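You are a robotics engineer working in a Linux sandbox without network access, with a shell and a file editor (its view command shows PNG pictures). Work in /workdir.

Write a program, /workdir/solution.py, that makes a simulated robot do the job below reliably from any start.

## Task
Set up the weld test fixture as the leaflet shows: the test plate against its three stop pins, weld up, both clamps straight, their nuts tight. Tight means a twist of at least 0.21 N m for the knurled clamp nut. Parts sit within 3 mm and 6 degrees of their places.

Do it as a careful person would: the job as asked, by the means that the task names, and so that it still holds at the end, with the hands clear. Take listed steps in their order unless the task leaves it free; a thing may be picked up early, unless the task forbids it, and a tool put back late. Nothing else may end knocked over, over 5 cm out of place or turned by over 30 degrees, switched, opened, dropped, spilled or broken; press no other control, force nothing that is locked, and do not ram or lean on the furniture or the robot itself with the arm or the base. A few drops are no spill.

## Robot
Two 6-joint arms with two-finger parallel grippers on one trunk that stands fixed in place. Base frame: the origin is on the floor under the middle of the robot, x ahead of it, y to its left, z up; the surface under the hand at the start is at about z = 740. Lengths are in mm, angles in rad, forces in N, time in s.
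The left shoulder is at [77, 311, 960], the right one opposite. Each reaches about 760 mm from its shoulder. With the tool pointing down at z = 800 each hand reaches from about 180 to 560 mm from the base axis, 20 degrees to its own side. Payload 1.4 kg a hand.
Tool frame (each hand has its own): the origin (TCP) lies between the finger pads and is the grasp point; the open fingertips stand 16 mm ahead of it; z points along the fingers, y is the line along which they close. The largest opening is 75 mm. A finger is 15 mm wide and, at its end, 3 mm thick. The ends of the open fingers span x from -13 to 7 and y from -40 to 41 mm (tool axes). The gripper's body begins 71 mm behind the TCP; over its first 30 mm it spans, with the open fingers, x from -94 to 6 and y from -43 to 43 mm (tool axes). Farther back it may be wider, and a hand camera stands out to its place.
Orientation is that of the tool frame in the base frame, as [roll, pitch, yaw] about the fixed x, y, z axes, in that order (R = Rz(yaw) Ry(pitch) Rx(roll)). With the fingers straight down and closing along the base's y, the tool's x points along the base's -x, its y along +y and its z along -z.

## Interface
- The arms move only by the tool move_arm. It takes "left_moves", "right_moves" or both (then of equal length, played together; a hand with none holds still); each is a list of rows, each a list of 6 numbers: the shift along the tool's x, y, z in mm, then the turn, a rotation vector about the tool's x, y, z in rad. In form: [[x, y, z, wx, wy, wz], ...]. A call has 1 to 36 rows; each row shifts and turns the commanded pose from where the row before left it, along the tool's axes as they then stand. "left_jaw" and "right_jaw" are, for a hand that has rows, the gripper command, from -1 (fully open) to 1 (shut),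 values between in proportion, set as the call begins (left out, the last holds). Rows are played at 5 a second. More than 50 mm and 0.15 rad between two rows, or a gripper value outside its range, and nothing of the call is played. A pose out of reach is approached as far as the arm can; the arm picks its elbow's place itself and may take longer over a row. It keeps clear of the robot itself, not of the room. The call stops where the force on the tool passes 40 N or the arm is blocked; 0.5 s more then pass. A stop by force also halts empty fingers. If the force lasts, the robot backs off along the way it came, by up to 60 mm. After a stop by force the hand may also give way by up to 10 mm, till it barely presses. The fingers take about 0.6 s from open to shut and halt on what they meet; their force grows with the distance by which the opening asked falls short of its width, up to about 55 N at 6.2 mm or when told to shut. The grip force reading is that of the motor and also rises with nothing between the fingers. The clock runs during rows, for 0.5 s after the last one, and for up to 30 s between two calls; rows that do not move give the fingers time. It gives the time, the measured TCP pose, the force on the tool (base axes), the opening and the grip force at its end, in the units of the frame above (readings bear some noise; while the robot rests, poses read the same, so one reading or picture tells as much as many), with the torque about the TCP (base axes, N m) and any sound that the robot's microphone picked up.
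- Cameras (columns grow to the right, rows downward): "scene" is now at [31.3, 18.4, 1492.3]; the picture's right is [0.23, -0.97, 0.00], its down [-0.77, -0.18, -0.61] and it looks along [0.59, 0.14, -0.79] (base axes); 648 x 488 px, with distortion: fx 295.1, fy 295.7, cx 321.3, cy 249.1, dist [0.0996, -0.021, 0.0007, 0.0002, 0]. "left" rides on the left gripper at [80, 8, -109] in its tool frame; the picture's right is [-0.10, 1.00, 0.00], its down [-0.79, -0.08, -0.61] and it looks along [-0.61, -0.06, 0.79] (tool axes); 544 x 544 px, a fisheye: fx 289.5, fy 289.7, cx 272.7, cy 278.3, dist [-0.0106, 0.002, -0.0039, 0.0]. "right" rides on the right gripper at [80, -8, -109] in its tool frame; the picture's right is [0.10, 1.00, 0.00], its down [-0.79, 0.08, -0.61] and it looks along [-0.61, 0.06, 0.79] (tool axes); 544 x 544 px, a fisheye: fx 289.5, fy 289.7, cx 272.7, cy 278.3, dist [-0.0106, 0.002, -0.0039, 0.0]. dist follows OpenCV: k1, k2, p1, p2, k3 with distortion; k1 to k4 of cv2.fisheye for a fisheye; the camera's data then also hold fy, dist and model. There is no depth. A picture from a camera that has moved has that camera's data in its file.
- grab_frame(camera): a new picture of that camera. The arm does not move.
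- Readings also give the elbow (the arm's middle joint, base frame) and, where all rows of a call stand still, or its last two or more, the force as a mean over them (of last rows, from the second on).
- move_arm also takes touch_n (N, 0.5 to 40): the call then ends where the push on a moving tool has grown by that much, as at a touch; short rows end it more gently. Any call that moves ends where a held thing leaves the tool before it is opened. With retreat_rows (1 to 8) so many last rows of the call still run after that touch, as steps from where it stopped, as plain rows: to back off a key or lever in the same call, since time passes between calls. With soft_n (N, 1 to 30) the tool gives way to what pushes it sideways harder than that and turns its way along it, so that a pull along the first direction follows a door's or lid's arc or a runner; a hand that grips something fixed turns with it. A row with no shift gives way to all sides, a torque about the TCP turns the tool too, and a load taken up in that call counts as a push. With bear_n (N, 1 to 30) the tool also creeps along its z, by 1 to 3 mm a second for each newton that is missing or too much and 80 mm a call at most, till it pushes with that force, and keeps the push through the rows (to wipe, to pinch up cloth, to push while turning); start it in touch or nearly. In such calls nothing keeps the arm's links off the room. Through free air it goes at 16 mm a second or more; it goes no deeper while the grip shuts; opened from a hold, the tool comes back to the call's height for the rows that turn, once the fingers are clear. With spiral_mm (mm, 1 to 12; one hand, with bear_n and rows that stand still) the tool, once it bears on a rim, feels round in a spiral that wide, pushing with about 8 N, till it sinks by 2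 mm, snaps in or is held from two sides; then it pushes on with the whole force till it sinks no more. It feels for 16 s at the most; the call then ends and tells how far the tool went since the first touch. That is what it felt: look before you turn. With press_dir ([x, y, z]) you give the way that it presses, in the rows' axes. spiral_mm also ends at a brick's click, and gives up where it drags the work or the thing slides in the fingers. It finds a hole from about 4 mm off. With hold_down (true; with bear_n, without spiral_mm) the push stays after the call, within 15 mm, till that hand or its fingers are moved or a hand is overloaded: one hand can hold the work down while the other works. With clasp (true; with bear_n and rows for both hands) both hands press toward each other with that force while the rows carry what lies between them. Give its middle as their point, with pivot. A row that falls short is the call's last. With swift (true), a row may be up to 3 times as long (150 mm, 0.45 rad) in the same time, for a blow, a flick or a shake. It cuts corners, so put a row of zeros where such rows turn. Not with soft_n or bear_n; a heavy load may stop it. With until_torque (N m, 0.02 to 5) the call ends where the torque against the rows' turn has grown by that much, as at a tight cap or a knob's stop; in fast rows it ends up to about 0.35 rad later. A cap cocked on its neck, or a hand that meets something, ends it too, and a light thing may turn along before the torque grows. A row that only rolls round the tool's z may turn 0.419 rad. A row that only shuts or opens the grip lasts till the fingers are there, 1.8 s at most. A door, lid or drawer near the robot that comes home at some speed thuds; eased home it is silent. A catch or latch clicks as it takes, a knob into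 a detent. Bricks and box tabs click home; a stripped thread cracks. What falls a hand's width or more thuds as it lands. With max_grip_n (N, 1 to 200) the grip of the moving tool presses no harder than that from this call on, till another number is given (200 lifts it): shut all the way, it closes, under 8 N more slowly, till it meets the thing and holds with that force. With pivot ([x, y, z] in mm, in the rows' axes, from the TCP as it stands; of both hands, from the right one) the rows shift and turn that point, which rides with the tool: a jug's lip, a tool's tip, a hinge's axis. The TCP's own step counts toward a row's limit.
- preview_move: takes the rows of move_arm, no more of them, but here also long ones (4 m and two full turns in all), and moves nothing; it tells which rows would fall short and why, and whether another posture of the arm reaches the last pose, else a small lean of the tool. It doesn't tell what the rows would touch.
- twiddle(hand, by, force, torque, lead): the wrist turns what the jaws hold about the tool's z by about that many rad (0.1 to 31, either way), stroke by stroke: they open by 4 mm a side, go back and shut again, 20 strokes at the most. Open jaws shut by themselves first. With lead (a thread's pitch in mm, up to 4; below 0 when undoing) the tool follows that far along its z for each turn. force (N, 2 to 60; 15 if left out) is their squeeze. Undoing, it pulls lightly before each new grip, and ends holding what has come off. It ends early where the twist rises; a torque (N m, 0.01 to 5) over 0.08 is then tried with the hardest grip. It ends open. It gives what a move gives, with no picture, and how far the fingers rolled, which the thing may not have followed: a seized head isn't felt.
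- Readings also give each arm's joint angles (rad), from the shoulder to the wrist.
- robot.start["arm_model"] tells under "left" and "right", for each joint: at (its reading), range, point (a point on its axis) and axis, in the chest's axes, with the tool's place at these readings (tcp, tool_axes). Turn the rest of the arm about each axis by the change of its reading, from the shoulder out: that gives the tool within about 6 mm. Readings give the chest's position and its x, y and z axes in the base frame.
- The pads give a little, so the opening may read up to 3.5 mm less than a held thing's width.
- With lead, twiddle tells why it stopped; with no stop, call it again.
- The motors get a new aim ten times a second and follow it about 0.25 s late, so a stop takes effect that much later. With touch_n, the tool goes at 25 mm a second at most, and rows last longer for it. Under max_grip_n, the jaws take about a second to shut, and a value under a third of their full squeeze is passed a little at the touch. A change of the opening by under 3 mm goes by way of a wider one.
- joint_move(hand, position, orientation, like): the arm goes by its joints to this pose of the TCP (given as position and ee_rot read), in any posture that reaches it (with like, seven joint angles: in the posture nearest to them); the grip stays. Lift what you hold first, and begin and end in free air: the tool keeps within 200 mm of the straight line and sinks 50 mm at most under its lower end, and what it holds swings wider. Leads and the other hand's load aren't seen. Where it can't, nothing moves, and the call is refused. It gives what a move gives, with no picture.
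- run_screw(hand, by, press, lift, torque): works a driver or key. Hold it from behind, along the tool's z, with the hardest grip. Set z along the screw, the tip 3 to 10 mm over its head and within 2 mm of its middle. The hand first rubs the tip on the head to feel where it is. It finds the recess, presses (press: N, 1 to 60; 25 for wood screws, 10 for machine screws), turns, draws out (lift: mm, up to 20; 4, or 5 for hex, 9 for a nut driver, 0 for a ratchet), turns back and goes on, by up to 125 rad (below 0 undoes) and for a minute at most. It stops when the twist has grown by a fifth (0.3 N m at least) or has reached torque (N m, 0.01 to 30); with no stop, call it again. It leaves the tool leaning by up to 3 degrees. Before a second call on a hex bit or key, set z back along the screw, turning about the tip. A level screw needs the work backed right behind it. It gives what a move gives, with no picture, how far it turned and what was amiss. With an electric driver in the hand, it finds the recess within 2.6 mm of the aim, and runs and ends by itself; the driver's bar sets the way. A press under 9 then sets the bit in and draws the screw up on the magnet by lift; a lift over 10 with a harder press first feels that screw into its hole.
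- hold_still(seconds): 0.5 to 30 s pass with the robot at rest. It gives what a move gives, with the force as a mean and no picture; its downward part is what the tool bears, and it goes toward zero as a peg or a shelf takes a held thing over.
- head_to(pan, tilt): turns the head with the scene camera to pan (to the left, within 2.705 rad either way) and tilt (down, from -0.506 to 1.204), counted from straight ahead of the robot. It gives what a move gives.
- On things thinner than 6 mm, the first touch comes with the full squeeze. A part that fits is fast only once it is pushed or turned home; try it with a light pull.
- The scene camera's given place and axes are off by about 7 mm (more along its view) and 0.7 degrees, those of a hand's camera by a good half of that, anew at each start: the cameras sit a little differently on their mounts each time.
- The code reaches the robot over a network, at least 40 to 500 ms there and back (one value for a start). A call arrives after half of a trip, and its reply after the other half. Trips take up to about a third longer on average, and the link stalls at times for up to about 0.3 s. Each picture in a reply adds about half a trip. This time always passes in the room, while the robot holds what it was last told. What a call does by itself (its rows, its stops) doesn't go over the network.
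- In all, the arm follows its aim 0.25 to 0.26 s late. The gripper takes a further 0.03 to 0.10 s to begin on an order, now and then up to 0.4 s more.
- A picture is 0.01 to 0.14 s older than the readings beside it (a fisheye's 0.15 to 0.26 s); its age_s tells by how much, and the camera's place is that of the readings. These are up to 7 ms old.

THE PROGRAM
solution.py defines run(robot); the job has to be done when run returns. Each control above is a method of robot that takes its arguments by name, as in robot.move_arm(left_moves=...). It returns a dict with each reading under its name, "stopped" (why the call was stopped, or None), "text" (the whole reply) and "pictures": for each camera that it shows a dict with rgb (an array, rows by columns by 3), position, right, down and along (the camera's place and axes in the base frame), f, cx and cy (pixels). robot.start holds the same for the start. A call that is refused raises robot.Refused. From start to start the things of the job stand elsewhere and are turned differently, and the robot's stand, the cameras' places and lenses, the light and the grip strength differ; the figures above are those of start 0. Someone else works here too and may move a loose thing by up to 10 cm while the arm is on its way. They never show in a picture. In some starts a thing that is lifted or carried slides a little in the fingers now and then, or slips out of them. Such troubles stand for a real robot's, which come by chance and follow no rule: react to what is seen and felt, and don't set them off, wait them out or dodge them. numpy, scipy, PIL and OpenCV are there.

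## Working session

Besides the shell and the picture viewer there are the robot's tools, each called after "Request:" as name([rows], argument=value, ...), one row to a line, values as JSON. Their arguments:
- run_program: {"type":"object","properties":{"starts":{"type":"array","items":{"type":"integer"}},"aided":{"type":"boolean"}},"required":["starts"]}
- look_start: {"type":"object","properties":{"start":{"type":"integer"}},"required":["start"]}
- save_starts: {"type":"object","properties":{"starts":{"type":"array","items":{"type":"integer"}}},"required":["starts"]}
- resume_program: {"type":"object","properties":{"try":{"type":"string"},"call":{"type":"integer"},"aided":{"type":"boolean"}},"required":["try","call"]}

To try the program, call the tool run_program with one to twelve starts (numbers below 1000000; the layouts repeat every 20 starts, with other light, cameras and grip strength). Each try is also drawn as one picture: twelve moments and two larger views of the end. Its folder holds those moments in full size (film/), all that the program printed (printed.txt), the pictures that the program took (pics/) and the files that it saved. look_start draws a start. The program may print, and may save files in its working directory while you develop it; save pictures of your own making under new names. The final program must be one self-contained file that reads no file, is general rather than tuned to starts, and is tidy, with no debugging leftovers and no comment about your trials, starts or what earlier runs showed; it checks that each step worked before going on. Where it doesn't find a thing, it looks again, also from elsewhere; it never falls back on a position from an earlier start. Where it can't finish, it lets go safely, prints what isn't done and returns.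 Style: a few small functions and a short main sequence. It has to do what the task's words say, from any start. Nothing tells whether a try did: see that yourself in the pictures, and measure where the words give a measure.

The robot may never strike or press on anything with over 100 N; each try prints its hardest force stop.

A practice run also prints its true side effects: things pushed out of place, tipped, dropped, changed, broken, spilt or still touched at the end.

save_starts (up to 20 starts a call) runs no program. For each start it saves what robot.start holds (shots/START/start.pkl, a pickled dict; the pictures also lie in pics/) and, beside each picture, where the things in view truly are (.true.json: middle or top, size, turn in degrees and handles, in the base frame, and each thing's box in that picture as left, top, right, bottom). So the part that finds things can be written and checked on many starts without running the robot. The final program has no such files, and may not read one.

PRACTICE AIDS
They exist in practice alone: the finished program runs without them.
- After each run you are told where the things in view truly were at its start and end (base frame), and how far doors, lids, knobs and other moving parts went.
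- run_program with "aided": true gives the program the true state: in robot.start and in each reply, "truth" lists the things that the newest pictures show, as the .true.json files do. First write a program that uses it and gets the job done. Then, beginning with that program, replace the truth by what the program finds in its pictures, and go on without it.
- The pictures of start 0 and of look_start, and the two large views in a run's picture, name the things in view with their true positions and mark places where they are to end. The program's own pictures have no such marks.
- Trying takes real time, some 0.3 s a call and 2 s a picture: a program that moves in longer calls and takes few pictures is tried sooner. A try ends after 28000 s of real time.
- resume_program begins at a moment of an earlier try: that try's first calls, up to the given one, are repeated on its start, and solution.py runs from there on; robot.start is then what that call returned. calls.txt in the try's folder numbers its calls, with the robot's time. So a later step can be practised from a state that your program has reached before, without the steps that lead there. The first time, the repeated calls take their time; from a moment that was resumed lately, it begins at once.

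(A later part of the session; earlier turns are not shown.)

Request:
run_program(starts=[24,25,28,30,31,32,34,35,36,37,38,43])

```text
start 24: the program ran to its end; ended at 1859 s after 914 calls; force stops 0; side effects: none; picture: runs/012_start24/film.png
truly, at the start (base frame, mm): rest button middle [485.0, 366.0, 763.0], turned -87.0 degrees; rest button middle [487.0, 324.0, 763.0], turned -87.0 degrees; rest button middle [489.0, 282.0, 763.0], turned -87.0 degrees; stop pin middle [492.0, 240.0, 767.0], turned -87.0 degrees; stop pin middle [534.0, 369.0, 767.0], turned -87.0 degrees; stop pin middle [537.0, 327.0, 767.0], turned -87.0 degrees; heel post middle [539.0, 285.0, 769.0], turned -87.0 degrees; heel post middle [542.0, 243.0, 769.0], turned -87.0 degrees; welded test plate middle [694.0, 289.0, 747.0], turned -69.0 degrees; strap clamp middle [511.0, -231.0, 746.0], turned -82.0 degrees; thick washer middle [397.0, -184.0, 744.0], turned -55.0 degrees; strap clamp middle [574.0, -210.0, 746.0], turned -115.0 degrees; thick washer middle [572.0, -339.0, 744.0], turned -56.0 degrees; spark shield middle [657.0, -307.0, 785.0], turned -103.0 degrees; knurled clamp nut middle [557.0, -427.0, 750.0], turned 8.0 degrees; knurled clamp nut middle [495.0, -396.0, 750.0], turned -21.0 degrees
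truly, at the end (base frame, mm): rest button middle [557.0, -40.0, 763.0], turned -132.0 degrees; rest button middle [557.0, 40.0, 763.0], turned -72.0 degrees; stop pin middle [599.0, -26.0, 767.0], turned -114.0 degrees; stop pin middle [599.0, 26.0, 768.0], turned -140.0 degrees; stop pin middle [547.0, 62.0, 767.0], turned -95.0 degrees; heel post middle [566.0, -106.0, 769.0], turned -60.0 degrees; heel post middle [566.0, 106.0, 769.0], turned -133.0 degrees; welded test plate middle [567.0, -1.0, 783.0], turned -92.0 degrees; strap clamp middle [567.0, 80.0, 794.0], turned 89.0 degrees; thick washer middle [567.0, 78.0, 804.0], turned -25.0 degrees; strap clamp middle [566.0, -80.0, 794.0], turned -90.0 degrees; thick washer middle [566.0, -78.0, 804.0], turned -27.0 degrees; spark shield middle [637.0, -1.0, 799.0], turned -90.0 degrees; knurled clamp nut middle [566.0, -78.0, 818.0], turned -5.0 degrees; knurled clamp nut middle [566.0, 78.0, 818.0], turned -32.0 degrees; pin rack middle [513.0, 305.0, 751.0], turned -87.0 degrees
The fixture is set up.

start 25: the program ran to its end; ended at 505 s after 324 calls; force stops 0; side effects: none; picture: runs/012_start25/film.png
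truly, at the start (base frame, mm): rest button middle [389.0, 329.0, 763.0], turned -100.0 degrees; rest button middle [381.0, 288.0, 763.0], turned -100.0 degrees; rest button middle [374.0, 246.0, 763.0], turned -100.0 degrees; stop pin middle [367.0, 205.0, 767.0], turned -100.0 degrees; stop pin middle [438.0, 320.0, 767.0], turned -100.0 degrees; stop pin middle [431.0, 279.0, 767.0], turned -100.0 degrees; heel post middle [424.0, 238.0, 769.0], turned -100.0 degrees; heel post middle [416.0, 196.0, 769.0], turned -100.0 degrees; welded test plate middle [665.0, 368.0, 747.0], turned -78.0 degrees; strap clamp middle [418.0, -2.0, 746.0], turned -60.0 degrees; thick washer middle [440.0, -145.0, 744.0], turned -86.0 degrees; strap clamp middle [527.0, -111.0, 746.0], turned -67.0 degrees; thick washer middle [584.0, -126.0, 744.0], turned -122.0 degrees; spark shield middle [690.0, -197.0, 785.0], turned -87.0 degrees; knurled clamp nut middle [373.0, -146.0, 750.0], turned 27.0 degrees; knurled clamp nut middle [513.0, -299.0, 750.0], turned -22.0 degrees
truly, at the end (base frame, mm): rest button middle [557.0, 140.0, 763.0], turned -54.0 degrees; rest button middle [578.0, 100.0, 763.0], turned -114.0 degrees; rest button middle [557.0, 60.0, 763.0], turned -126.0 degrees; stop pin middle [547.0, 163.0, 767.0], turned -150.0 degrees; stop pin middle [598.0, 126.0, 767.0], turned -144.0 degrees; stop pin middle [599.0, 74.0, 767.0], turned -120.0 degrees; heel post middle [566.0, 206.0, 769.0], turned -138.0 degrees; heel post middle [566.0, -6.0, 769.0], turned -96.0 degrees; welded test plate middle [665.0, 368.0, 747.0], turned -78.0 degrees; strap clamp middle [418.0, -2.0, 746.0], turned -60.0 degrees; thick washer middle [440.0, -145.0, 744.0], turned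 -86.0 degrees; strap clamp middle [527.0, -111.0, 746.0], turned -67.0 degrees; thick washer middle [584.0, -126.0, 744.0], turned -122.0 degrees; spark shield middle [690.0, -197.0, 785.0], turned -87.0 degrees; knurled clamp nut middle [373.0, -146.0, 750.0], turned 27.0 degrees; knurled clamp nut middle [513.0, -299.0, 750.0], turned -22.0 degrees
Trying again: the plate is out of reach.
Trying again: the plate is out of reach.
Trying again: the plate is out of reach.
Trying again: the plate is out of reach.
Trying again: the plate is out of reach.
Stopped: the plate could not be set. Not done: plate, clamp, clamp, washer, washer, nut, nut, shield

start 28: the program ran to its end; ended at 1963 s after 914 calls; force stops 0; side effects: none; picture: runs/012_start28/film.png
truly, at the start (base frame, mm): rest button middle [413.0, 320.0, 763.0], turned -101.0 degrees; rest button middle [405.0, 279.0, 763.0], turned -101.0 degrees; rest button middle [397.0, 238.0, 763.0], turned -101.0 degrees; stop pin middle [388.0, 197.0, 767.0], turned -101.0 degrees; stop pin middle [462.0, 310.0, 767.0], turned -101.0 degrees; stop pin middle [454.0, 269.0, 767.0], turned -101.0 degrees; heel post middle [446.0, 228.0, 769.0], turned -101.0 degrees; heel post middle [437.0, 187.0, 769.0], turned -101.0 degrees; welded test plate middle [592.0, 307.0, 747.0], turned -86.0 degrees; strap clamp middle [448.0, -117.0, 746.0], turned -101.0 degrees; thick washer middle [362.0, -183.0, 744.0], turned -51.0 degrees; strap clamp middle [552.0, -217.0, 746.0], turned -96.0 degrees; thick washer middle [583.0, -303.0, 744.0], turned -121.0 degrees; spark shield middle [656.0, -250.0, 785.0], turned -79.0 degrees; knurled clamp nut middle [440.0, -386.0, 750.0], turned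 26.0 degrees; knurled clamp nut middle [554.0, -356.0, 750.0], turned -4.0 degrees
truly, at the end (base frame, mm): rest button middle [557.0, 40.0, 763.0], turned -118.0 degrees; rest button middle [557.0, -40.0, 763.0], turned -138.0 degrees; stop pin middle [547.0, 62.0, 767.0], turned -102.0 degrees; stop pin middle [599.0, 26.0, 768.0], turned -91.0 degrees; stop pin middle [599.0, -26.0, 767.0], turned -126.0 degrees; heel post middle [566.0, 106.0, 769.0], turned -144.0 degrees; heel post middle [566.0, -106.0, 769.0], turned -108.0 degrees; welded test plate middle [567.0, 0.0, 783.0], turned -92.0 degrees; strap clamp middle [565.0, -80.0, 794.0], turned -90.0 degrees; thick washer middle [566.0, 78.0, 804.0], turned -15.0 degrees; strap clamp middle [567.0, 80.0, 794.0], turned 90.0 degrees; thick washer middle [566.0, -77.0, 804.0], turned -99.0 degrees; spark shield middle [637.0, -1.0, 799.0], turned 90.0 degrees; knurled clamp nut middle [566.0, 78.0, 818.0], turned 22.0 degrees; knurled clamp nut middle [566.0, -78.0, 818.0], turned -32.0 degrees; pin rack middle [425.0, 254.0, 751.0], turned -101.0 degrees
The fixture is set up.

start 30: the program ran to its end; ended at 2052 s after 977 calls; force stops 0; side effects: none; picture: runs/012_start30/film.png
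truly, at the start (base frame, mm): rest button middle [503.0, 313.0, 763.0], turned -85.0 degrees; rest button middle [506.0, 272.0, 763.0], turned -85.0 degrees; rest button middle [510.0, 230.0, 763.0], turned -85.0 degrees; stop pin middle [513.0, 188.0, 767.0], turned -85.0 degrees; stop pin middle [553.0, 317.0, 767.0], turned -85.0 degrees; stop pin middle [556.0, 276.0, 767.0], turned -85.0 degrees; heel post middle [560.0, 234.0, 769.0], turned -85.0 degrees; heel post middle [563.0, 192.0, 769.0], turned -85.0 degrees; welded test plate middle [651.0, 249.0, 747.0], turned -77.0 degrees; strap clamp middle [429.0, -109.0, 746.0], turned -87.0 degrees; thick washer middle [365.0, -258.0, 744.0], turned -58.0 degrees; strap clamp middle [504.0, -208.0, 746.0], turned -59.0 degrees; thick washer middle [584.0, -311.0, 744.0], turned -70.0 degrees; spark shield middle [660.0, -280.0, 785.0], turned -75.0 degrees; knurled clamp nut middle [389.0, -330.0, 750.0], turned 17.0 degrees; knurled clamp nut middle [586.0, -424.0, 750.0], turned -25.0 degrees
truly, at the end (base frame, mm): rest button middle [557.0, -40.0, 763.0], turned -125.0 degrees; rest button middle [557.0, 40.0, 763.0], turned -66.0 degrees; stop pin middle [599.0, -26.0, 767.0], turned -109.0 degrees; stop pin middle [599.0, 26.0, 768.0], turned -72.0 degrees; stop pin middle [547.0, 63.0, 767.0], turned -84.0 degrees; heel post middle [566.0, -106.0, 769.0], turned -60.0 degrees; heel post middle [567.0, 106.0, 769.0], turned -126.0 degrees; welded test plate middle [567.0, 0.0, 783.0], turned -92.0 degrees; strap clamp middle [567.0, 80.0, 794.0], turned 88.0 degrees; thick washer middle [566.0, 78.0, 804.0], turned -29.0 degrees; strap clamp middle [566.0, -79.0, 794.0], turned -93.0 degrees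; thick washer middle [565.0, -77.0, 804.0], turned -41.0 degrees; spark shield middle [637.0, -1.0, 799.0], turned 90.0 degrees; knurled clamp nut middle [566.0, 78.0, 818.0], turned -31.0 degrees; knurled clamp nut middle [566.0, -78.0, 818.0], turned 103.0 degrees; pin rack middle [533.0, 253.0, 751.0], turned -85.0 degrees
Trying again: the nut is not where it was.
The fixture is set up.

start 31: the program ran to its end; ended at 2196 s after 904 calls; force stops 0; side effects: none; picture: runs/012_start31/film.png
truly, at the start (base frame, mm): rest button middle [391.0, 328.0, 763.0], turned -54.0 degrees; rest button middle [415.0, 294.0, 763.0], turned -54.0 degrees; rest button middle [440.0, 260.0, 763.0], turned -54.0 degrees; stop pin middle [464.0, 226.0, 767.0], turned -54.0 degrees; stop pin middle [431.0, 358.0, 767.0], turned -54.0 degrees; stop pin middle [456.0, 323.0, 767.0], turned -54.0 degrees; heel post middle [480.0, 289.0, 769.0], turned -54.0 degrees; heel post middle [505.0, 255.0, 769.0], turned -54.0 degrees; welded test plate middle [597.0, 265.0, 747.0], turned -104.0 degrees; strap clamp middle [381.0, -175.0, 746.0], turned -60.0 degrees; thick washer middle [494.0, -332.0, 744.0], turned -60.0 degrees; strap clamp middle [461.0, -163.0, 746.0], turned -73.0 degrees; thick washer middle [577.0, -310.0, 744.0], turned -90.0 degrees; spark shield middle [656.0, -260.0, 785.0], turned -68.0 degrees; knurled clamp nut middle [439.0, -309.0, 750.0], turned 17.0 degrees; knurled clamp nut middle [545.0, -371.0, 750.0], turned 16.0 degrees
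truly, at the end (base frame, mm): stop pin middle [599.0, -26.0, 767.0], turned -76.0 degrees; stop pin middle [599.0, 26.0, 768.0], turned -50.0 degrees; stop pin middle [547.0, 62.0, 767.0], turned -67.0 degrees; heel post middle [566.0, -106.0, 769.0], turned -42.0 degrees; heel post middle [566.0, 106.0, 769.0], turned -102.0 degrees; welded test plate middle [567.0, -1.0, 783.0], turned 88.0 degrees; strap clamp middle [567.0, -79.0, 794.0], turned -92.0 degrees; thick washer middle [566.0, 78.0, 804.0], turned -19.0 degrees; strap clamp middle [567.0, 80.0, 794.0], turned 90.0 degrees; thick washer middle [566.0, -77.0, 804.0], turned -67.0 degrees; spark shield middle [713.0, 2.0, 741.0], turned 91.0 degrees; knurled clamp nut middle [566.0, 78.0, 818.0], turned 13.0 degrees; knurled clamp nut middle [566.0, -78.0, 818.0], turned 3.0 degrees; pin rack middle [448.0, 292.0, 751.0], turned -54.0 degrees
Trying again: the shield is not where it was.
Trying again: the shield cannot be gripped as it lies.
Trying again: the shield cannot be gripped as it lies.
Trying again: the shield cannot be gripped as it lies.
Trying again: the shield cannot be gripped as it lies.
Stopped: the shield could not be set. Not done: shield

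start 32: the program ran to its end; ended at 1788 s after 784 calls; force stops 0; side effects: none; picture: runs/012_start32/film.png
truly, at the start (base frame, mm): rest button middle [375.0, 319.0, 763.0], turned -69.0 degrees; rest button middle [390.0, 280.0, 763.0], turned -69.0 degrees; rest button middle [405.0, 241.0, 763.0], turned -69.0 degrees; stop pin middle [421.0, 202.0, 767.0], turned -69.0 degrees; stop pin middle [421.0, 337.0, 767.0], turned -69.0 degrees; stop pin middle [436.0, 298.0, 767.0], turned -69.0 degrees; heel post middle [452.0, 259.0, 769.0], turned -69.0 degrees; heel post middle [467.0, 220.0, 769.0], turned -69.0 degrees; welded test plate middle [667.0, 303.0, 747.0], turned -65.0 degrees; strap clamp middle [461.0, -175.0, 746.0], turned -97.0 degrees; thick washer middle [383.0, -271.0, 744.0], turned -85.0 degrees; strap clamp middle [524.0, -207.0, 746.0], turned -69.0 degrees; thick washer middle [620.0, -172.0, 744.0], turned -59.0 degrees; spark shield middle [653.0, -295.0, 785.0], turned -76.0 degrees; knurled clamp nut middle [384.0, -372.0, 750.0], turned -18.0 degrees; knurled clamp nut middle [526.0, -357.0, 750.0], turned -7.0 degrees
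truly, at the end (base frame, mm): rest button middle [557.0, -40.0, 763.0], turned -101.0 degrees; rest button middle [557.0, 40.0, 763.0], turned -102.0 degrees; stop pin middle [599.0, -26.0, 767.0], turned -90.0 degrees; stop pin middle [599.0, 26.0, 768.0], turned -116.0 degrees; stop pin middle [547.0, 63.0, 768.0], turned -48.0 degrees; heel post middle [566.0, -106.0, 769.0], turned -54.0 degrees; heel post middle [566.0, 106.0, 769.0], turned -108.0 degrees; welded test plate middle [567.0, 0.0, 783.0], turned -93.0 degrees; strap clamp middle [567.0, 79.0, 794.0], turned 90.0 degrees; thick washer middle [567.0, 78.0, 804.0], turned -48.0 degrees; strap clamp middle [566.0, -79.0, 794.0], turned -91.0 degrees; thick washer middle [566.0, -78.0, 804.0], turned 2.0 degrees; spark shield middle [637.0, -1.0, 799.0], turned 90.0 degrees; knurled clamp nut middle [566.0, 78.0, 818.0], turned -2.0 degrees; knurled clamp nut middle [566.0, -78.0, 818.0], turned -33.0 degrees; pin rack middle [421.0, 269.0, 751.0], turned -69.0 degrees
The fixture is set up.

start 34: the program ran to its end; ended at 13 s after 7 calls; force stops 0; side effects: none; picture: runs/012_start34/film.png
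truly, at the start (base frame, mm): rest button middle [404.0, 318.0, 763.0], turned -101.0 degrees; rest button middle [396.0, 276.0, 763.0], turned -101.0 degrees; rest button middle [387.0, 235.0, 763.0], turned -101.0 degrees; stop pin middle [379.0, 194.0, 767.0], turned -101.0 degrees; stop pin middle [453.0, 308.0, 767.0], turned -101.0 degrees; stop pin middle [445.0, 267.0, 767.0], turned -101.0 degrees; heel post middle [436.0, 225.0, 769.0], turned -101.0 degrees; heel post middle [428.0, 184.0, 769.0], turned -101.0 degrees; welded test plate middle [645.0, 221.0, 747.0], turned -63.0 degrees; strap clamp middle [477.0, -175.0, 746.0], turned -113.0 degrees; thick washer middle [575.0, -354.0, 744.0], turned -61.0 degrees; strap clamp middle [554.0, -235.0, 746.0], turned -85.0 degrees; thick washer middle [519.0, -343.0, 744.0], turned -97.0 degrees; spark shield middle [642.0, -272.0, 785.0], turned -84.0 degrees; knurled clamp nut middle [420.0, -269.0, 750.0], turned -10.0 degrees; knurled clamp nut middle [449.0, -359.0, 750.0], turned 22.0 degrees
truly, at the end (base frame, mm): rest button middle [404.0, 318.0, 763.0], turned -101.0 degrees; rest button middle [396.0, 276.0, 763.0], turned -101.0 degrees; rest button middle [387.0, 235.0, 763.0], turned -101.0 degrees; stop pin middle [379.0, 194.0, 767.0], turned -101.0 degrees; stop pin middle [453.0, 308.0, 767.0], turned -101.0 degrees; stop pin middle [445.0, 267.0, 767.0], turned -101.0 degrees; heel post middle [436.0, 225.0, 769.0], turned -101.0 degrees; heel post middle [428.0, 184.0, 769.0], turned -101.0 degrees; welded test plate middle [645.0, 221.0, 747.0], turned -63.0 degrees; strap clamp middle [477.0, -175.0, 746.0], turned -113.0 degrees; thick washer middle [575.0, -354.0, 744.0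], turned -61.0 degrees; strap clamp middle [554.0, -235.0, 746.0], turned -85.0 degrees; thick washer middle [519.0, -343.0, 744.0], turned -97.0 degrees; spark shield middle [642.0, -272.0, 785.0], turned -84.0 degrees; knurled clamp nut middle [420.0, -269.0, 750.0], turned -10.0 degrees; knurled clamp nut middle [449.0, -359.0, 750.0], turned 22.0 degrees
Stopped: not found: shield. Not done: button, button, button, pin, pin, pin, post, post, plate, clamp, clamp, washer, washer, nut, nut, shield

start 35: the program ran to its end; ended at 2000 s after 930 calls; force stops 0; side effects: none; picture: runs/012_start35/film.png
truly, at the start (base frame, mm): rest button middle [402.0, 319.0, 763.0], turned -75.0 degrees; rest button middle [412.0, 278.0, 763.0], turned -75.0 degrees; rest button middle [423.0, 237.0, 763.0], turned -75.0 degrees; stop pin middle [434.0, 197.0, 767.0], turned -75.0 degrees; stop pin middle [450.0, 331.0, 767.0], turned -75.0 degrees; stop pin middle [461.0, 291.0, 767.0], turned -75.0 degrees; heel post middle [471.0, 250.0, 769.0], turned -75.0 degrees; heel post middle [482.0, 209.0, 769.0], turned -75.0 degrees; welded test plate middle [640.0, 220.0, 747.0], turned -88.0 degrees; strap clamp middle [445.0, -108.0, 746.0], turned -108.0 degrees; thick washer middle [389.0, -210.0, 744.0], turned -113.0 degrees; strap clamp middle [450.0, -211.0, 746.0], turned -89.0 degrees; thick washer middle [540.0, -263.0, 744.0], turned -118.0 degrees; spark shield middle [689.0, -261.0, 785.0], turned -86.0 degrees; knurled clamp nut middle [432.0, -331.0, 750.0], turned 8.0 degrees; knurled clamp nut middle [580.0, -406.0, 750.0], turned -4.0 degrees
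truly, at the end (base frame, mm): rest button middle [557.0, -40.0, 763.0], turned -126.0 degrees; stop pin middle [547.0, 63.0, 768.0], turned -66.0 degrees; heel post middle [566.0, -106.0, 769.0], turned -42.0 degrees; heel post middle [566.0, 106.0, 769.0], turned -120.0 degrees; welded test plate middle [567.0, 1.0, 783.0], turned -92.0 degrees; strap clamp middle [566.0, 79.0, 794.0], turned 89.0 degrees; thick washer middle [567.0, 78.0, 804.0], turned -83.0 degrees; strap clamp middle [567.0, -79.0, 794.0], turned -87.0 degrees; thick washer middle [566.0, -78.0, 804.0], turned -97.0 degrees; spark shield middle [633.0, 0.0, 806.0], turned -91.0 degrees; knurled clamp nut middle [566.0, 78.0, 818.0], turned -93.0 degrees; knurled clamp nut middle [566.0, -78.0, 818.0], turned -21.0 degrees; pin rack middle [442.0, 264.0, 751.0], turned -75.0 degrees
Trying again: the washer is not where it was.
Trying again: the nut is not where it was.
Trying again: the shield cannot be pushed into place.
Trying again: the shield cannot be pushed into place.
Trying again: the shield cannot be pushed into place.
Trying again: the shield cannot be pushed into place.
Trying again: the shield cannot be pushed into place.
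Stopped: the shield could not be set. Not done: shield

start 36: the program ran to its end; ended at 548 s after 323 calls; force stops 0; side effects: none; picture: runs/012_start36/film.png
truly, at the start (base frame, mm): rest button middle [417.0, 303.0, 763.0], turned -76.0 degrees; rest button middle [427.0, 262.0, 763.0], turned -76.0 degrees; rest button middle [437.0, 221.0, 763.0], turned -76.0 degrees; stop pin middle [447.0, 181.0, 767.0], turned -76.0 degrees; stop pin middle [466.0, 315.0, 767.0], turned -76.0 degrees; stop pin middle [476.0, 274.0, 767.0], turned -76.0 degrees; heel post middle [486.0, 233.0, 769.0], turned -76.0 degrees; heel post middle [496.0, 193.0, 769.0], turned -76.0 degrees; welded test plate middle [678.0, 255.0, 747.0], turned -90.0 degrees; strap clamp middle [432.0, -203.0, 746.0], turned -44.0 degrees; thick washer middle [463.0, -307.0, 744.0], turned -91.0 degrees; strap clamp middle [547.0, -230.0, 746.0], turned -70.0 degrees; thick washer middle [566.0, -304.0, 744.0], turned -66.0 degrees; spark shield middle [666.0, -302.0, 785.0], turned -71.0 degrees; knurled clamp nut middle [466.0, -401.0, 750.0], turned -22.0 degrees; knurled clamp nut middle [580.0, -355.0, 750.0], turned 24.0 degrees
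truly, at the end (base frame, mm): rest button middle [557.0, -40.0, 763.0], turned -120.0 degrees; rest button middle [578.0, 0.0, 763.0], turned -90.0 degrees; rest button middle [557.0, 40.0, 763.0], turned -114.0 degrees; stop pin middle [598.0, -26.0, 767.0], turned -96.0 degrees; stop pin middle [598.0, 26.0, 767.0], turned -66.0 degrees; stop pin middle [547.0, 62.0, 767.0], turned -85.0 degrees; heel post middle [566.0, -106.0, 769.0], turned -41.0 degrees; heel post middle [566.0, 106.0, 769.0], turned -120.0 degrees; welded test plate middle [678.0, 255.0, 747.0], turned -90.0 degrees; strap clamp middle [432.0, -203.0, 746.0], turned -44.0 degrees; thick washer middle [463.0, -307.0, 744.0], turned -91.0 degrees; strap clamp middle [547.0, -230.0, 746.0], turned -70.0 degrees; thick washer middle [566.0, -304.0, 744.0], turned -66.0 degrees; spark shield middle [666.0, -302.0, 785.0], turned -71.0 degrees; knurled clamp nut middle [466.0, -401.0, 750.0], turned -22.0 degrees; knurled clamp nut middle [580.0, -355.0, 750.0], turned 24.0 degrees
Trying again: the plate is out of reach.
Trying again: the plate is out of reach.
Trying again: the plate is out of reach.
Trying again: the plate is out of reach.
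Trying again: the plate is out of reach.
Stopped: the plate could not be set. Not done: plate, clamp, clamp, washer, washer, nut, nut, shield

start 37: the program ran to its end; ended at 2211 s after 929 calls; force stops 0; side effects: none; picture: runs/012_start37/film.png
truly, at the start (base frame, mm): rest button middle [479.0, 296.0, 763.0], turned -116.0 degrees; rest button middle [461.0, 258.0, 763.0], turned -116.0 degrees; rest button middle [442.0, 220.0, 763.0], turned -116.0 degrees; stop pin middle [424.0, 182.0, 767.0], turned -116.0 degrees; stop pin middle [524.0, 274.0, 767.0], turned -116.0 degrees; stop pin middle [506.0, 236.0, 767.0], turned -116.0 degrees; heel post middle [487.0, 198.0, 769.0], turned -116.0 degrees; heel post middle [469.0, 161.0, 769.0], turned -116.0 degrees; welded test plate middle [635.0, 260.0, 747.0], turned -74.0 degrees; strap clamp middle [387.0, -153.0, 746.0], turned -80.0 degrees; thick washer middle [566.0, -342.0, 744.0], turned -57.0 degrees; strap clamp middle [468.0, -134.0, 746.0], turned -65.0 degrees; thick washer middle [678.0, -176.0, 744.0], turned -114.0 degrees; spark shield middle [669.0, -298.0, 785.0], turned -101.0 degrees; knurled clamp nut middle [408.0, -350.0, 750.0], turned -32.0 degrees; knurled clamp nut middle [506.0, -373.0, 750.0], turned 21.0 degrees
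truly, at the end (base frame, mm): rest button middle [557.0, 40.0, 763.0], turned -109.0 degrees; stop pin middle [547.0, 63.0, 768.0], turned -113.0 degrees; stop pin middle [599.0, 26.0, 768.0], turned -164.0 degrees; stop pin middle [599.0, -26.0, 767.0], turned -133.0 degrees; heel post middle [567.0, 106.0, 769.0], turned -157.0 degrees; heel post middle [566.0, -106.0, 769.0], turned -120.0 degrees; welded test plate middle [567.0, 0.0, 783.0], turned -92.0 degrees; strap clamp middle [566.0, -79.0, 794.0], turned -91.0 degrees; thick washer middle [567.0, 78.0, 804.0], turned -18.0 degrees; strap clamp middle [567.0, 79.0, 794.0], turned 91.0 degrees; thick washer middle [566.0, -77.0, 804.0], turned -79.0 degrees; spark shield middle [631.0, -8.0, 781.0], turned -87.0 degrees; knurled clamp nut middle [566.0, 78.0, 818.0], turned -22.0 degrees; knurled clamp nut middle [566.0, -78.0, 818.0], turned -39.0 degrees; pin rack middle [474.0, 228.0, 751.0], turned -116.0 degrees
Trying again: the nut is not where it was.
Trying again: the shield is not where it was.
Trying again: the shield cannot be gripped as it lies.
Trying again: the shield cannot be gripped as it lies.
Trying again: the shield cannot be gripped as it lies.
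Trying again: the shield cannot be gripped as it lies.
Stopped: the shield could not be set. Not done: shield

start 38: the program ran to its end; ended at 1417 s after 714 calls; force stops 0; side effects: none; picture: runs/012_start38/film.png
truly, at the start (base frame, mm): rest button middle [372.0, 297.0, 763.0], turned -68.0 degrees; rest button middle [387.0, 258.0, 763.0], turned -68.0 degrees; rest button middle [403.0, 219.0, 763.0], turned -68.0 degrees; stop pin middle [419.0, 180.0, 767.0], turned -68.0 degrees; stop pin middle [418.0, 316.0, 767.0], turned -68.0 degrees; stop pin middle [434.0, 277.0, 767.0], turned -68.0 degrees; heel post middle [450.0, 238.0, 769.0], turned -68.0 degrees; heel post middle [465.0, 199.0, 769.0], turned -68.0 degrees; welded test plate middle [583.0, 313.0, 747.0], turned -60.0 degrees; strap clamp middle [449.0, -194.0, 746.0], turned -72.0 degrees; thick washer middle [503.0, -335.0, 744.0], turned -127.0 degrees; strap clamp middle [540.0, -220.0, 746.0], turned -76.0 degrees; thick washer middle [549.0, -317.0, 744.0], turned -97.0 degrees; spark shield middle [620.0, -247.0, 785.0], turned -93.0 degrees; knurled clamp nut middle [438.0, -410.0, 750.0], turned 38.0 degrees; knurled clamp nut middle [687.0, -245.0, 750.0], turned -35.0 degrees
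truly, at the end (base frame, mm): rest button middle [557.0, -40.0, 763.0], turned -102.0 degrees; rest button middle [557.0, 40.0, 763.0], turned -102.0 degrees; stop pin middle [599.0, -26.0, 767.0], turned -84.0 degrees; stop pin middle [599.0, 26.0, 768.0], turned -57.0 degrees; stop pin middle [547.0, 63.0, 768.0], turned -48.0 degrees; heel post middle [566.0, -106.0, 769.0], turned -42.0 degrees; heel post middle [566.0, 106.0, 769.0], turned -102.0 degrees; welded test plate middle [567.0, 0.0, 783.0], turned -92.0 degrees; strap clamp middle [567.0, -79.0, 794.0], turned -92.0 degrees; thick washer middle [567.0, -78.0, 804.0], turned -104.0 degrees; strap clamp middle [567.0, 80.0, 794.0], turned 91.0 degrees; thick washer middle [566.0, 78.0, 804.0], turned -58.0 degrees; spark shield middle [620.0, -247.0, 785.0], turned -93.0 degrees; knurled clamp nut middle [566.0, 78.0, 818.0], turned 51.0 degrees; knurled clamp nut middle [687.0, -245.0, 750.0], turned -35.0 degrees; pin rack middle [419.0, 248.0, 751.0], turned -68.0 degrees
Trying again: the nut is out of reach.
Trying again: the nut is out of reach.
Trying again: the nut is out of reach.
Trying again: the nut is out of reach.
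Trying again: the nut is out of reach.
Stopped: the nut could not be set. Not done: nut, shield

start 43: the program ran to its end; ended at 2064 s after 854 calls; force stops 0; side effects: none; picture: runs/012_start43/film.png
truly, at the start (base frame, mm): rest button middle [470.0, 337.0, 763.0], turned -125.0 degrees; rest button middle [446.0, 303.0, 763.0], turned -125.0 degrees; rest button middle [422.0, 269.0, 763.0], turned -125.0 degrees; stop pin middle [397.0, 234.0, 767.0], turned -125.0 degrees; stop pin middle [511.0, 308.0, 767.0], turned -125.0 degrees; stop pin middle [487.0, 274.0, 767.0], turned -125.0 degrees; heel post middle [462.0, 240.0, 769.0], turned -125.0 degrees; heel post middle [438.0, 205.0, 769.0], turned -125.0 degrees; welded test plate middle [656.0, 351.0, 747.0], turned -50.0 degrees; strap clamp middle [455.0, -95.0, 746.0], turned -73.0 degrees; thick washer middle [488.0, -285.0, 744.0], turned -123.0 degrees; strap clamp middle [565.0, -150.0, 746.0], turned -91.0 degrees; thick washer middle [580.0, -243.0, 744.0], turned -111.0 degrees; spark shield middle [651.0, -244.0, 785.0], turned -98.0 degrees; knurled clamp nut middle [406.0, -187.0, 750.0], turned 28.0 degrees; knurled clamp nut middle [425.0, -327.0, 750.0], turned 23.0 degrees
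truly, at the end (base frame, mm): rest button middle [557.0, 90.0, 763.0], turned -114.0 degrees; rest button middle [557.0, 10.0, 763.0], turned 167.0 degrees; stop pin middle [547.0, 113.0, 767.0], turned -133.0 degrees; stop pin middle [599.0, 76.0, 768.0], turned -169.0 degrees; stop pin middle [598.0, 24.0, 767.0], turned -170.0 degrees; heel post middle [566.0, 156.0, 769.0], turned 180.0 degrees; heel post middle [566.0, -56.0, 769.0], turned -134.0 degrees; welded test plate middle [566.0, 50.0, 783.0], turned -91.0 degrees; strap clamp middle [567.0, 130.0, 794.0], turned 88.0 degrees; thick washer middle [565.0, -27.0, 804.0], turned -98.0 degrees; strap clamp middle [566.0, -30.0, 794.0], turned -91.0 degrees; thick washer middle [566.0, 129.0, 804.0], turned -64.0 degrees; spark shield middle [637.0, 49.0, 799.0], turned -90.0 degrees; knurled clamp nut middle [566.0, 128.0, 818.0], turned 4.0 degrees; knurled clamp nut middle [566.0, -28.0, 818.0], turned 9.0 degrees; pin rack middle [454.0, 271.0, 751.0], turned -125.0 degrees
Trying again: the washer is not where it was.
Trying again: the washer is not where it was.
The fixture is set up.
```

```bash
cd /workdir; for s in 31 37 35 24; do echo "== $s"; f=runs/012_start$s/log.txt; n=$(grep -n "STEP shield" $f | tail -1 | cut -d: -f1); tail -n +$n $f | grep -v -E "travel|watch| look|presence|short|CHECKP" | head -27 | cut -c1-150; done
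```

```text
== 31
770 STEP shield [70.6  0.   0. ]
770   shield plan 2.3454977875267446 4.420587885654118 turn 13.0 [ 631 -210  806] h-55 t63 [633 -53 831] h83 t64
774   refit stand 0.43/34 [-0.1 -0.4 -1.   0.  -0.  -1. ] [ 668.5 -255.5  761. ]
774   refit shield 0.94/32 [-1.8  1.9 -0.3  1.4 -2.1 -0.5] [ 666.8 -253.1  747.7]
777   refit stand 0.82/71 [-0.2  1.9  0.2 -0.  -0.   0.2] [ 668.4 -253.1  762.2]
777   refit shield 1.00/38 [ 0.  -0.1  0.  -0.2 -0.1  0. ] [ 666.6 -251.3  747.9]
781   at grasp [ 2.7  0.8  3.1  0.2 -0.7  0. ] [-0.9 -0.1  0.7]
782   closed [ 5.3  2.   2.9  0.5 -1.4 -0. ] [-2.2 -2.8  0.4] 2.3
783   lean [ -0.   0.  13.  -0. -14.  -0.]
791   measure shield 1.5 0 0 0.70/66 [ 0.2  0.2 -2.9 -1.1  0.5  0. ]
795   measure shield 1.0 0 0 0.67/63 [-0.2 -0.4  0.2 -0.2  0.2 -0.1]
796   shield (1.5, 5, -4, 1.5, -0.4) [ 8.7  4.3  1.9  1.4 -0.9 -0.9] [-0.1  0.3  2.7]
797   shield (-2.5, -3, -4, 1.5, -0.4) [ 8.8 -3.3 -0.5  1.  -1.8 -0.7] [10.2  0.3 -1.2]
798   shield (-2.5, -2.5, -4, -0.5, -0.4) [ 8.  -4.  -2.3 -1.  -1.9 -0.7] [ 2.  -0.4  0.6]
799   shield (-2.5, -1.5, -4, -0.5, 0.7) [ 7.3 -4.  -2.2 -1.2 -1.8 -0.2] [-3.4 -1.1  0.2]
802   measure shield 1.0 0 0 0.72/52 [ 0.6 -0.6 -0.9  0.1 -0.1 -0.1]
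802      seen [-79.7  -9.6  -2.7  70.3 -10.3  -5.5]
802   straddle 2.3948275523177425 [649 -53 825] h80 t71
804   uprighted [ 1.8  0.6  2.5  0.1 -0.5 -0.1] [-3.6 -0.4  0.1]
811   refit shield 0.11/8 [ 0.3 -0.3  2.1 -0.4  1.  -1.4] [648.    5.  764.1]
811   refit shield 0.07/6 [-0.1  0.2  0.9 -0.2  0.3 -0.4] [647.6   5.4 762.9]
811   refit shield 0.06/4 [-0.2 -0.3  0.9 -1.2  0.1 -0.6] [647.5   9.  769.2]
811   refit shield 0.06/5 [-0.   0.4 -0.4 -0.9  0.3 -0.3] [647.7   9.7 767.9]
811   refit shield 0.08/6 [-1.1 -0.8 -1.5  1.4 -1.  -0.8] [646.6   0.5 766.8]
811   refit shield 0.04/4 [-0.4  0.4 -1.5 -0.3  0.1 -0.6] [647.3   1.7 766.8]
811 TROUBLE the shield is not where it was ['do_step', 'seat_shield', 'lean_of', 'inspect']
822   refit shield 0.00/0 [ 1.7 -0.3  3.8 -0.3  0.7 -0.1] [649.4   5.  765.8]
== 37
805 STEP shield [70.6  0.   0. ]
805   shield plan 3.4348612475896405 3.1568003293187945 turn -17.0 [ 627 -360  806] h62 t72 [617 -67 832] h87 t72
809   refit stand 0.61/43 [ 0.2 10.5 -1.7 -0.  -0.   0.3] [ 659.9 -300.4  760.3]
809   refit shield 0.78/26 [ 0.9 -0.6  0.   0.2 -2.6 -0. ] [ 660.8 -301.   746.3]
812   refit stand 0.60/46 [-2.  -3.8  1.6 -0.  -0.  -0.4] [ 657.9 -304.2  761.9]
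812   refit shield 0.97/28 [ 0.2  0.6 -0.  -0.8  0.5  0.2] [ 658.9 -304.3  748. ]
816   at grasp [ 1.5  0.5  1.   0.1 -0.2 -0.2] [-4.3  3.3  0.5]
817   closed [ 3.9 -1.4  0.9 -0.5 -1.6 -0.2] [ 5.8 -2.2 -0.5] 2.3
818   lean [-0.   0.  13.  -0.1 -8.   0. ]
823   measure shield 1.5 0 0 0.70/70 [-0.2 -6.5  0.  -0.3  0.2  0.3]
827   measure shield 1.0 0 0 0.65/61 [-0.1  2.2 -0.1  0.2  0.  -0. ]
828   shield (1.5, 5, -4, 1.5, -0.4) [ 5.3  7.   2.8  1.9 -0.4 -0.2] [-5.8  0.6  2.8]
829   shield (-2.5, -3, -4, 1.5, -0.4) [ 1.9  2.   4.9  2.6 -1.3  0.3] [ 8.5  1.7 -0.5]
830   shield (-2.5, -2.5, -4, -0.5, -0.4) [ 1.6  0.3  1.6  0.6 -1.  -0.1] [ 6.8 -0.7  1.1]
831   shield (-2.5, -1.5, -4, -0.5, 0.7) [ 0.7  1.4  0.8  0.1 -0.9  1. ] [-7.9  0.   2.3]
834   measure shield 1.0 0 0 0.65/62 [ 0.1 -2.1  0.7  0.1  0.1  0. ]
834      seen [-75.5  -1.7   0.8  74.5   0.7   1.2]
834   straddle 1.9103316656421063 [626 -67 825] h84 t74
836   uprighted [ 0.8  1.6  0.7  0.4 -0.4  0. ] [ 0.1  0.  -0.7]
843   refit shield 0.10/7 [-0.5  1.  -0.  -1.7 -0.5 -0.3] [624.9  -7.9 762. ]
843   refit shield 0.07/4 [-0.6 -0.3 -1.5 -1.5 -0.5  0.6] [624.9  -9.3 760.5]
843   refit shield 0.08/5 [-0.4  0.4  0.1 -1.4 -0.4 -0.2] [625.   -4.5 768.4]
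843   refit shield 0.14/12 [-0.1 -0.3 -1.7 -0.6  0.1  0.7] [625.4  -5.3 766.6]
843   refit shield 0.07/6 [-2.2  1.2  0.4 -0.2 -2.   2.1] [623.2 -11.8 768.7]
843   refit shield 0.04/3 [ 0.   0.1 -0.7 -1.7  0.2  0.7] [625.5 -12.9 767.6]
843 TROUBLE the shield is not where it was ['do_step', 'seat_shield', 'lean_of', 'inspect']
852   refit shield 0.04/2 [-3.4 -2.1 -1.8  1.  -1.2  1. ] [622.1 -11.1 760.2]
== 35
836 STEP shield [70.6  0.   0. ]
836   shield plan 7.931049830880796 2.9837167458816487 turn -31.0 [ 683 -320  806] h64 t75 [636 -63 833] h89 t75
840   refit stand 0.68/55 [ 2.2  2.6 -0.  -0.  -0.   1.1] [ 699.  -262.9  762. ]
840   refit shield 0.82/39 [ 0.9 -0.7  0.  -0.4 -1.7 -0.5] [ 699.9 -263.6  748. ]
843   refit stand 0.75/65 [-2.6 -1.9  0.4 -0.  -0.  -0.6] [ 696.4 -264.8  762.3]
843   refit shield 0.92/32 [ 0.2 -0.3 -0.   0.6 -0.8 -0.1] [ 697.5 -265.8  748.4]
847   at grasp [ 0.2  0.9 -1.4 -0.2  0.   0.2] [ 5.7 -2.  -1.5]
848   closed [ 2.  -0.7  1.4 -0.4 -0.8  0. ] [ 7.3 -2.6 -1.2] 2.6
849   lean [ 0.  0. 13.  0. -6. -0.]
854   measure shield 1.5 0 0 0.64/62 [ 0.9  2.2 -2.1 -1.  -0.  -0.3]
858   measure shield 1.0 0 0 0.63/45 [ 0.4  0.7 -2.  -0.  -0.   0.1]
858   measure shield 3 5 -0.2 0.73/67 [-1.7  1.7 -0.8  0.4 -1.2  1.2]
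859   shield (1.5, 5, -4, 1.5, -0.4) [ 0.9  4.3 -2.   1.2  0.1 -0.2] [-11.3   0.3   0.5]
860   shield (-2.5, -3, -4, 1.5, -0.4) [ 0.2 -1.7 -1.2  1.5 -1.4  0.1] [15.   2.6 -3.7]
861   shield (-2.5, -2.5, -4, -0.5, -0.4) [-2.7 -1.6 -2.  -0.1 -0.7  0.2] [ 7.7  0.9 -1.3]
862   shield (-2.5, -1.5, -4, -0.5, 0.7) [-2.  -0.5 -3.7 -0.6 -1.   0.7] [ 6.7 -0.5 -0.3]
865   measure shield 1.0 0 0 0.73/55 [-0.3 -2.   0.2 -0.   0.3  0.1]
865      seen [-75.5   1.8  -1.5  74.5   4.   -3.2]
865   straddle 1.915567143439635 [642 -63 825] h86 t77
867   uprighted [-2.2 -0.5 -0.9 -0.2 -0.4  0.3] [-12.2   0.6   2.5]
874   refit shield 0.75/57 [ 0.1 -3.2  3.8 -5.3 -1.5 -0.8] [641.5  -8.1 765.8]
874   refit shield 0.58/53 [-0.7 -2.1  0.6 -4.2  3.3  2.7] [640.7  -7.  762.6]
874   refit shield 0.42/37 [-0.  -0.7  0.2 -3.3 -2.8 -0.2] [641.3  -1.7 768.5]
874   refit shield 0.35/25 [-1.3 -1.5 -2.2 -3.7 -5.6  0.1] [640.   -2.4 766.1]
874   refit shield 0.76/58 [ 0.3  0.6 -2.5 -0.6 -1.7 -0.9] [641.7  -8.3 765.8]
874   refit shield 0.76/58 [-0.   0.6 -2.5 -0.6 -6.  -0.3] [641.3  -8.3 765.8]
874   ends [-78.    1.1  10.9  71.3  -1.   -3.2] [-0.  -3.4  3.8 -5.4 -3.7 -0.7]
== 24
800 STEP shield [70.6  0.   0. ]
800   shield plan 2.920988808480768 3.891359506348632 turn -14.999999999999998 [ 626 -353  806] h63 t66 [623 -57 832] h85 t67
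804   refit stand 0.52/38 [ 4.2  2.6 -0.5 -0.  -0.  -1.2] [ 660.9 -300.1  761.5]
804   refit shield 0.83/26 [ 0.8 -0.8  0.  -0.3 -2.7  0. ] [ 661.7 -300.9  747.6]
807   refit stand 0.64/48 [ 0.1  0.3  0.4 -0.   0.  -0.1] [ 661.  -299.9  761.9]
807   refit shield 0.93/25 [ 0.   0.3 -0.  -0.2  0.3  0. ] [ 661.8 -300.3  748. ]
811   at grasp [-1.8  0.8 -1.   0.5 -0.6  0.4] [-2.6  1.   0.3]
812   closed [ 1.3 -0.8 -0.3 -0.2 -1.2  0.3] [ 4.  -2.2  0.5] 2.3
813   lean [  0.    0.   13.    0.1 -12.   -0. ]
818   measure shield 1.5 0 0 0.77/71 [ 0.1 -7.7  0.4 -0.6  0.2 -0.2]
822   measure shield 1.0 0 0 0.59/52 [-0.1 -0.   0.  -0.   0.1 -0. ]
822   measure shield 3 0 0 0.70/62 [ 2.4 -0.  -1.8 -0.1 -2.2 -0.6]
823   shield (1.5, 5, -4, 1.5, -0.4) [ 1.2  2.2 -2.8  1.3 -0.8 -0.4] [-6.2  0.3  0.2]
824   shield (-2.5, -3, -4, 1.5, -0.4) [ 0.7 -4.5 -2.7  1.5 -1.9  0. ] [ 8.6  2.7 -2. ]
825   shield (-2.5, -2.5, -4, -0.5, -0.4) [-1.2 -3.4 -1.6 -0.3 -1.5 -0. ] [-3.5  0.  -0.6]
826   shield (-2.5, -1.5, -4, -0.5, 0.7) [-0.6 -1.8 -1.1 -0.3 -1.9  0.9] [5.8 1.5 0.5]
829   measure shield 1.0 0 0 0.76/47 [-0.3  0.5  0.2  0.3  0.1  0.1]
829      seen [-75.9  -1.5  -1.5  74.1   1.3  -1.6]
829   straddle 2.064730184118142 [636 -57 825] h83 t74
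831   uprighted [-2.9 -2.1 -0.   0.2 -0.3  0.2] [ 5.4  0.1 -0.4]
838   refit shield 0.79/55 [ 0.9 -0.3 -2.7  0.1 -2.9 -0.1] [635.8   0.7 759.3]
838   refit shield 0.64/43 [-1.3 -0.3 -3.9 -0.1 -3.8 -0.4] [633.7   0.7 758.1]
838   refit shield 0.45/33 [-0.2 -2.1 -2.7 -2.7 -2.1 -0.1] [634.7   3.  765.6]
838   refit shield 0.27/24 [-0.3 -0.6 -3.3  1.   0.3 -2.3] [634.6   4.4 765. ]
838   refit shield 0.39/30 [ 0.1  2.3 -2.2  3.2 -2.6 -0.1] [635.1  -0.7 766.1]
838   refit shield 0.31/23 [-1.5  0.7 -6.5  1.9 -3.3  0.5] [633.5  -2.2 761.8]
838   ends [-75.3  -0.7  -2.8  74.7  -1.   -2.6] [ 0.9 -0.3 -2.7  0.1 -5.2 -0.1]
```

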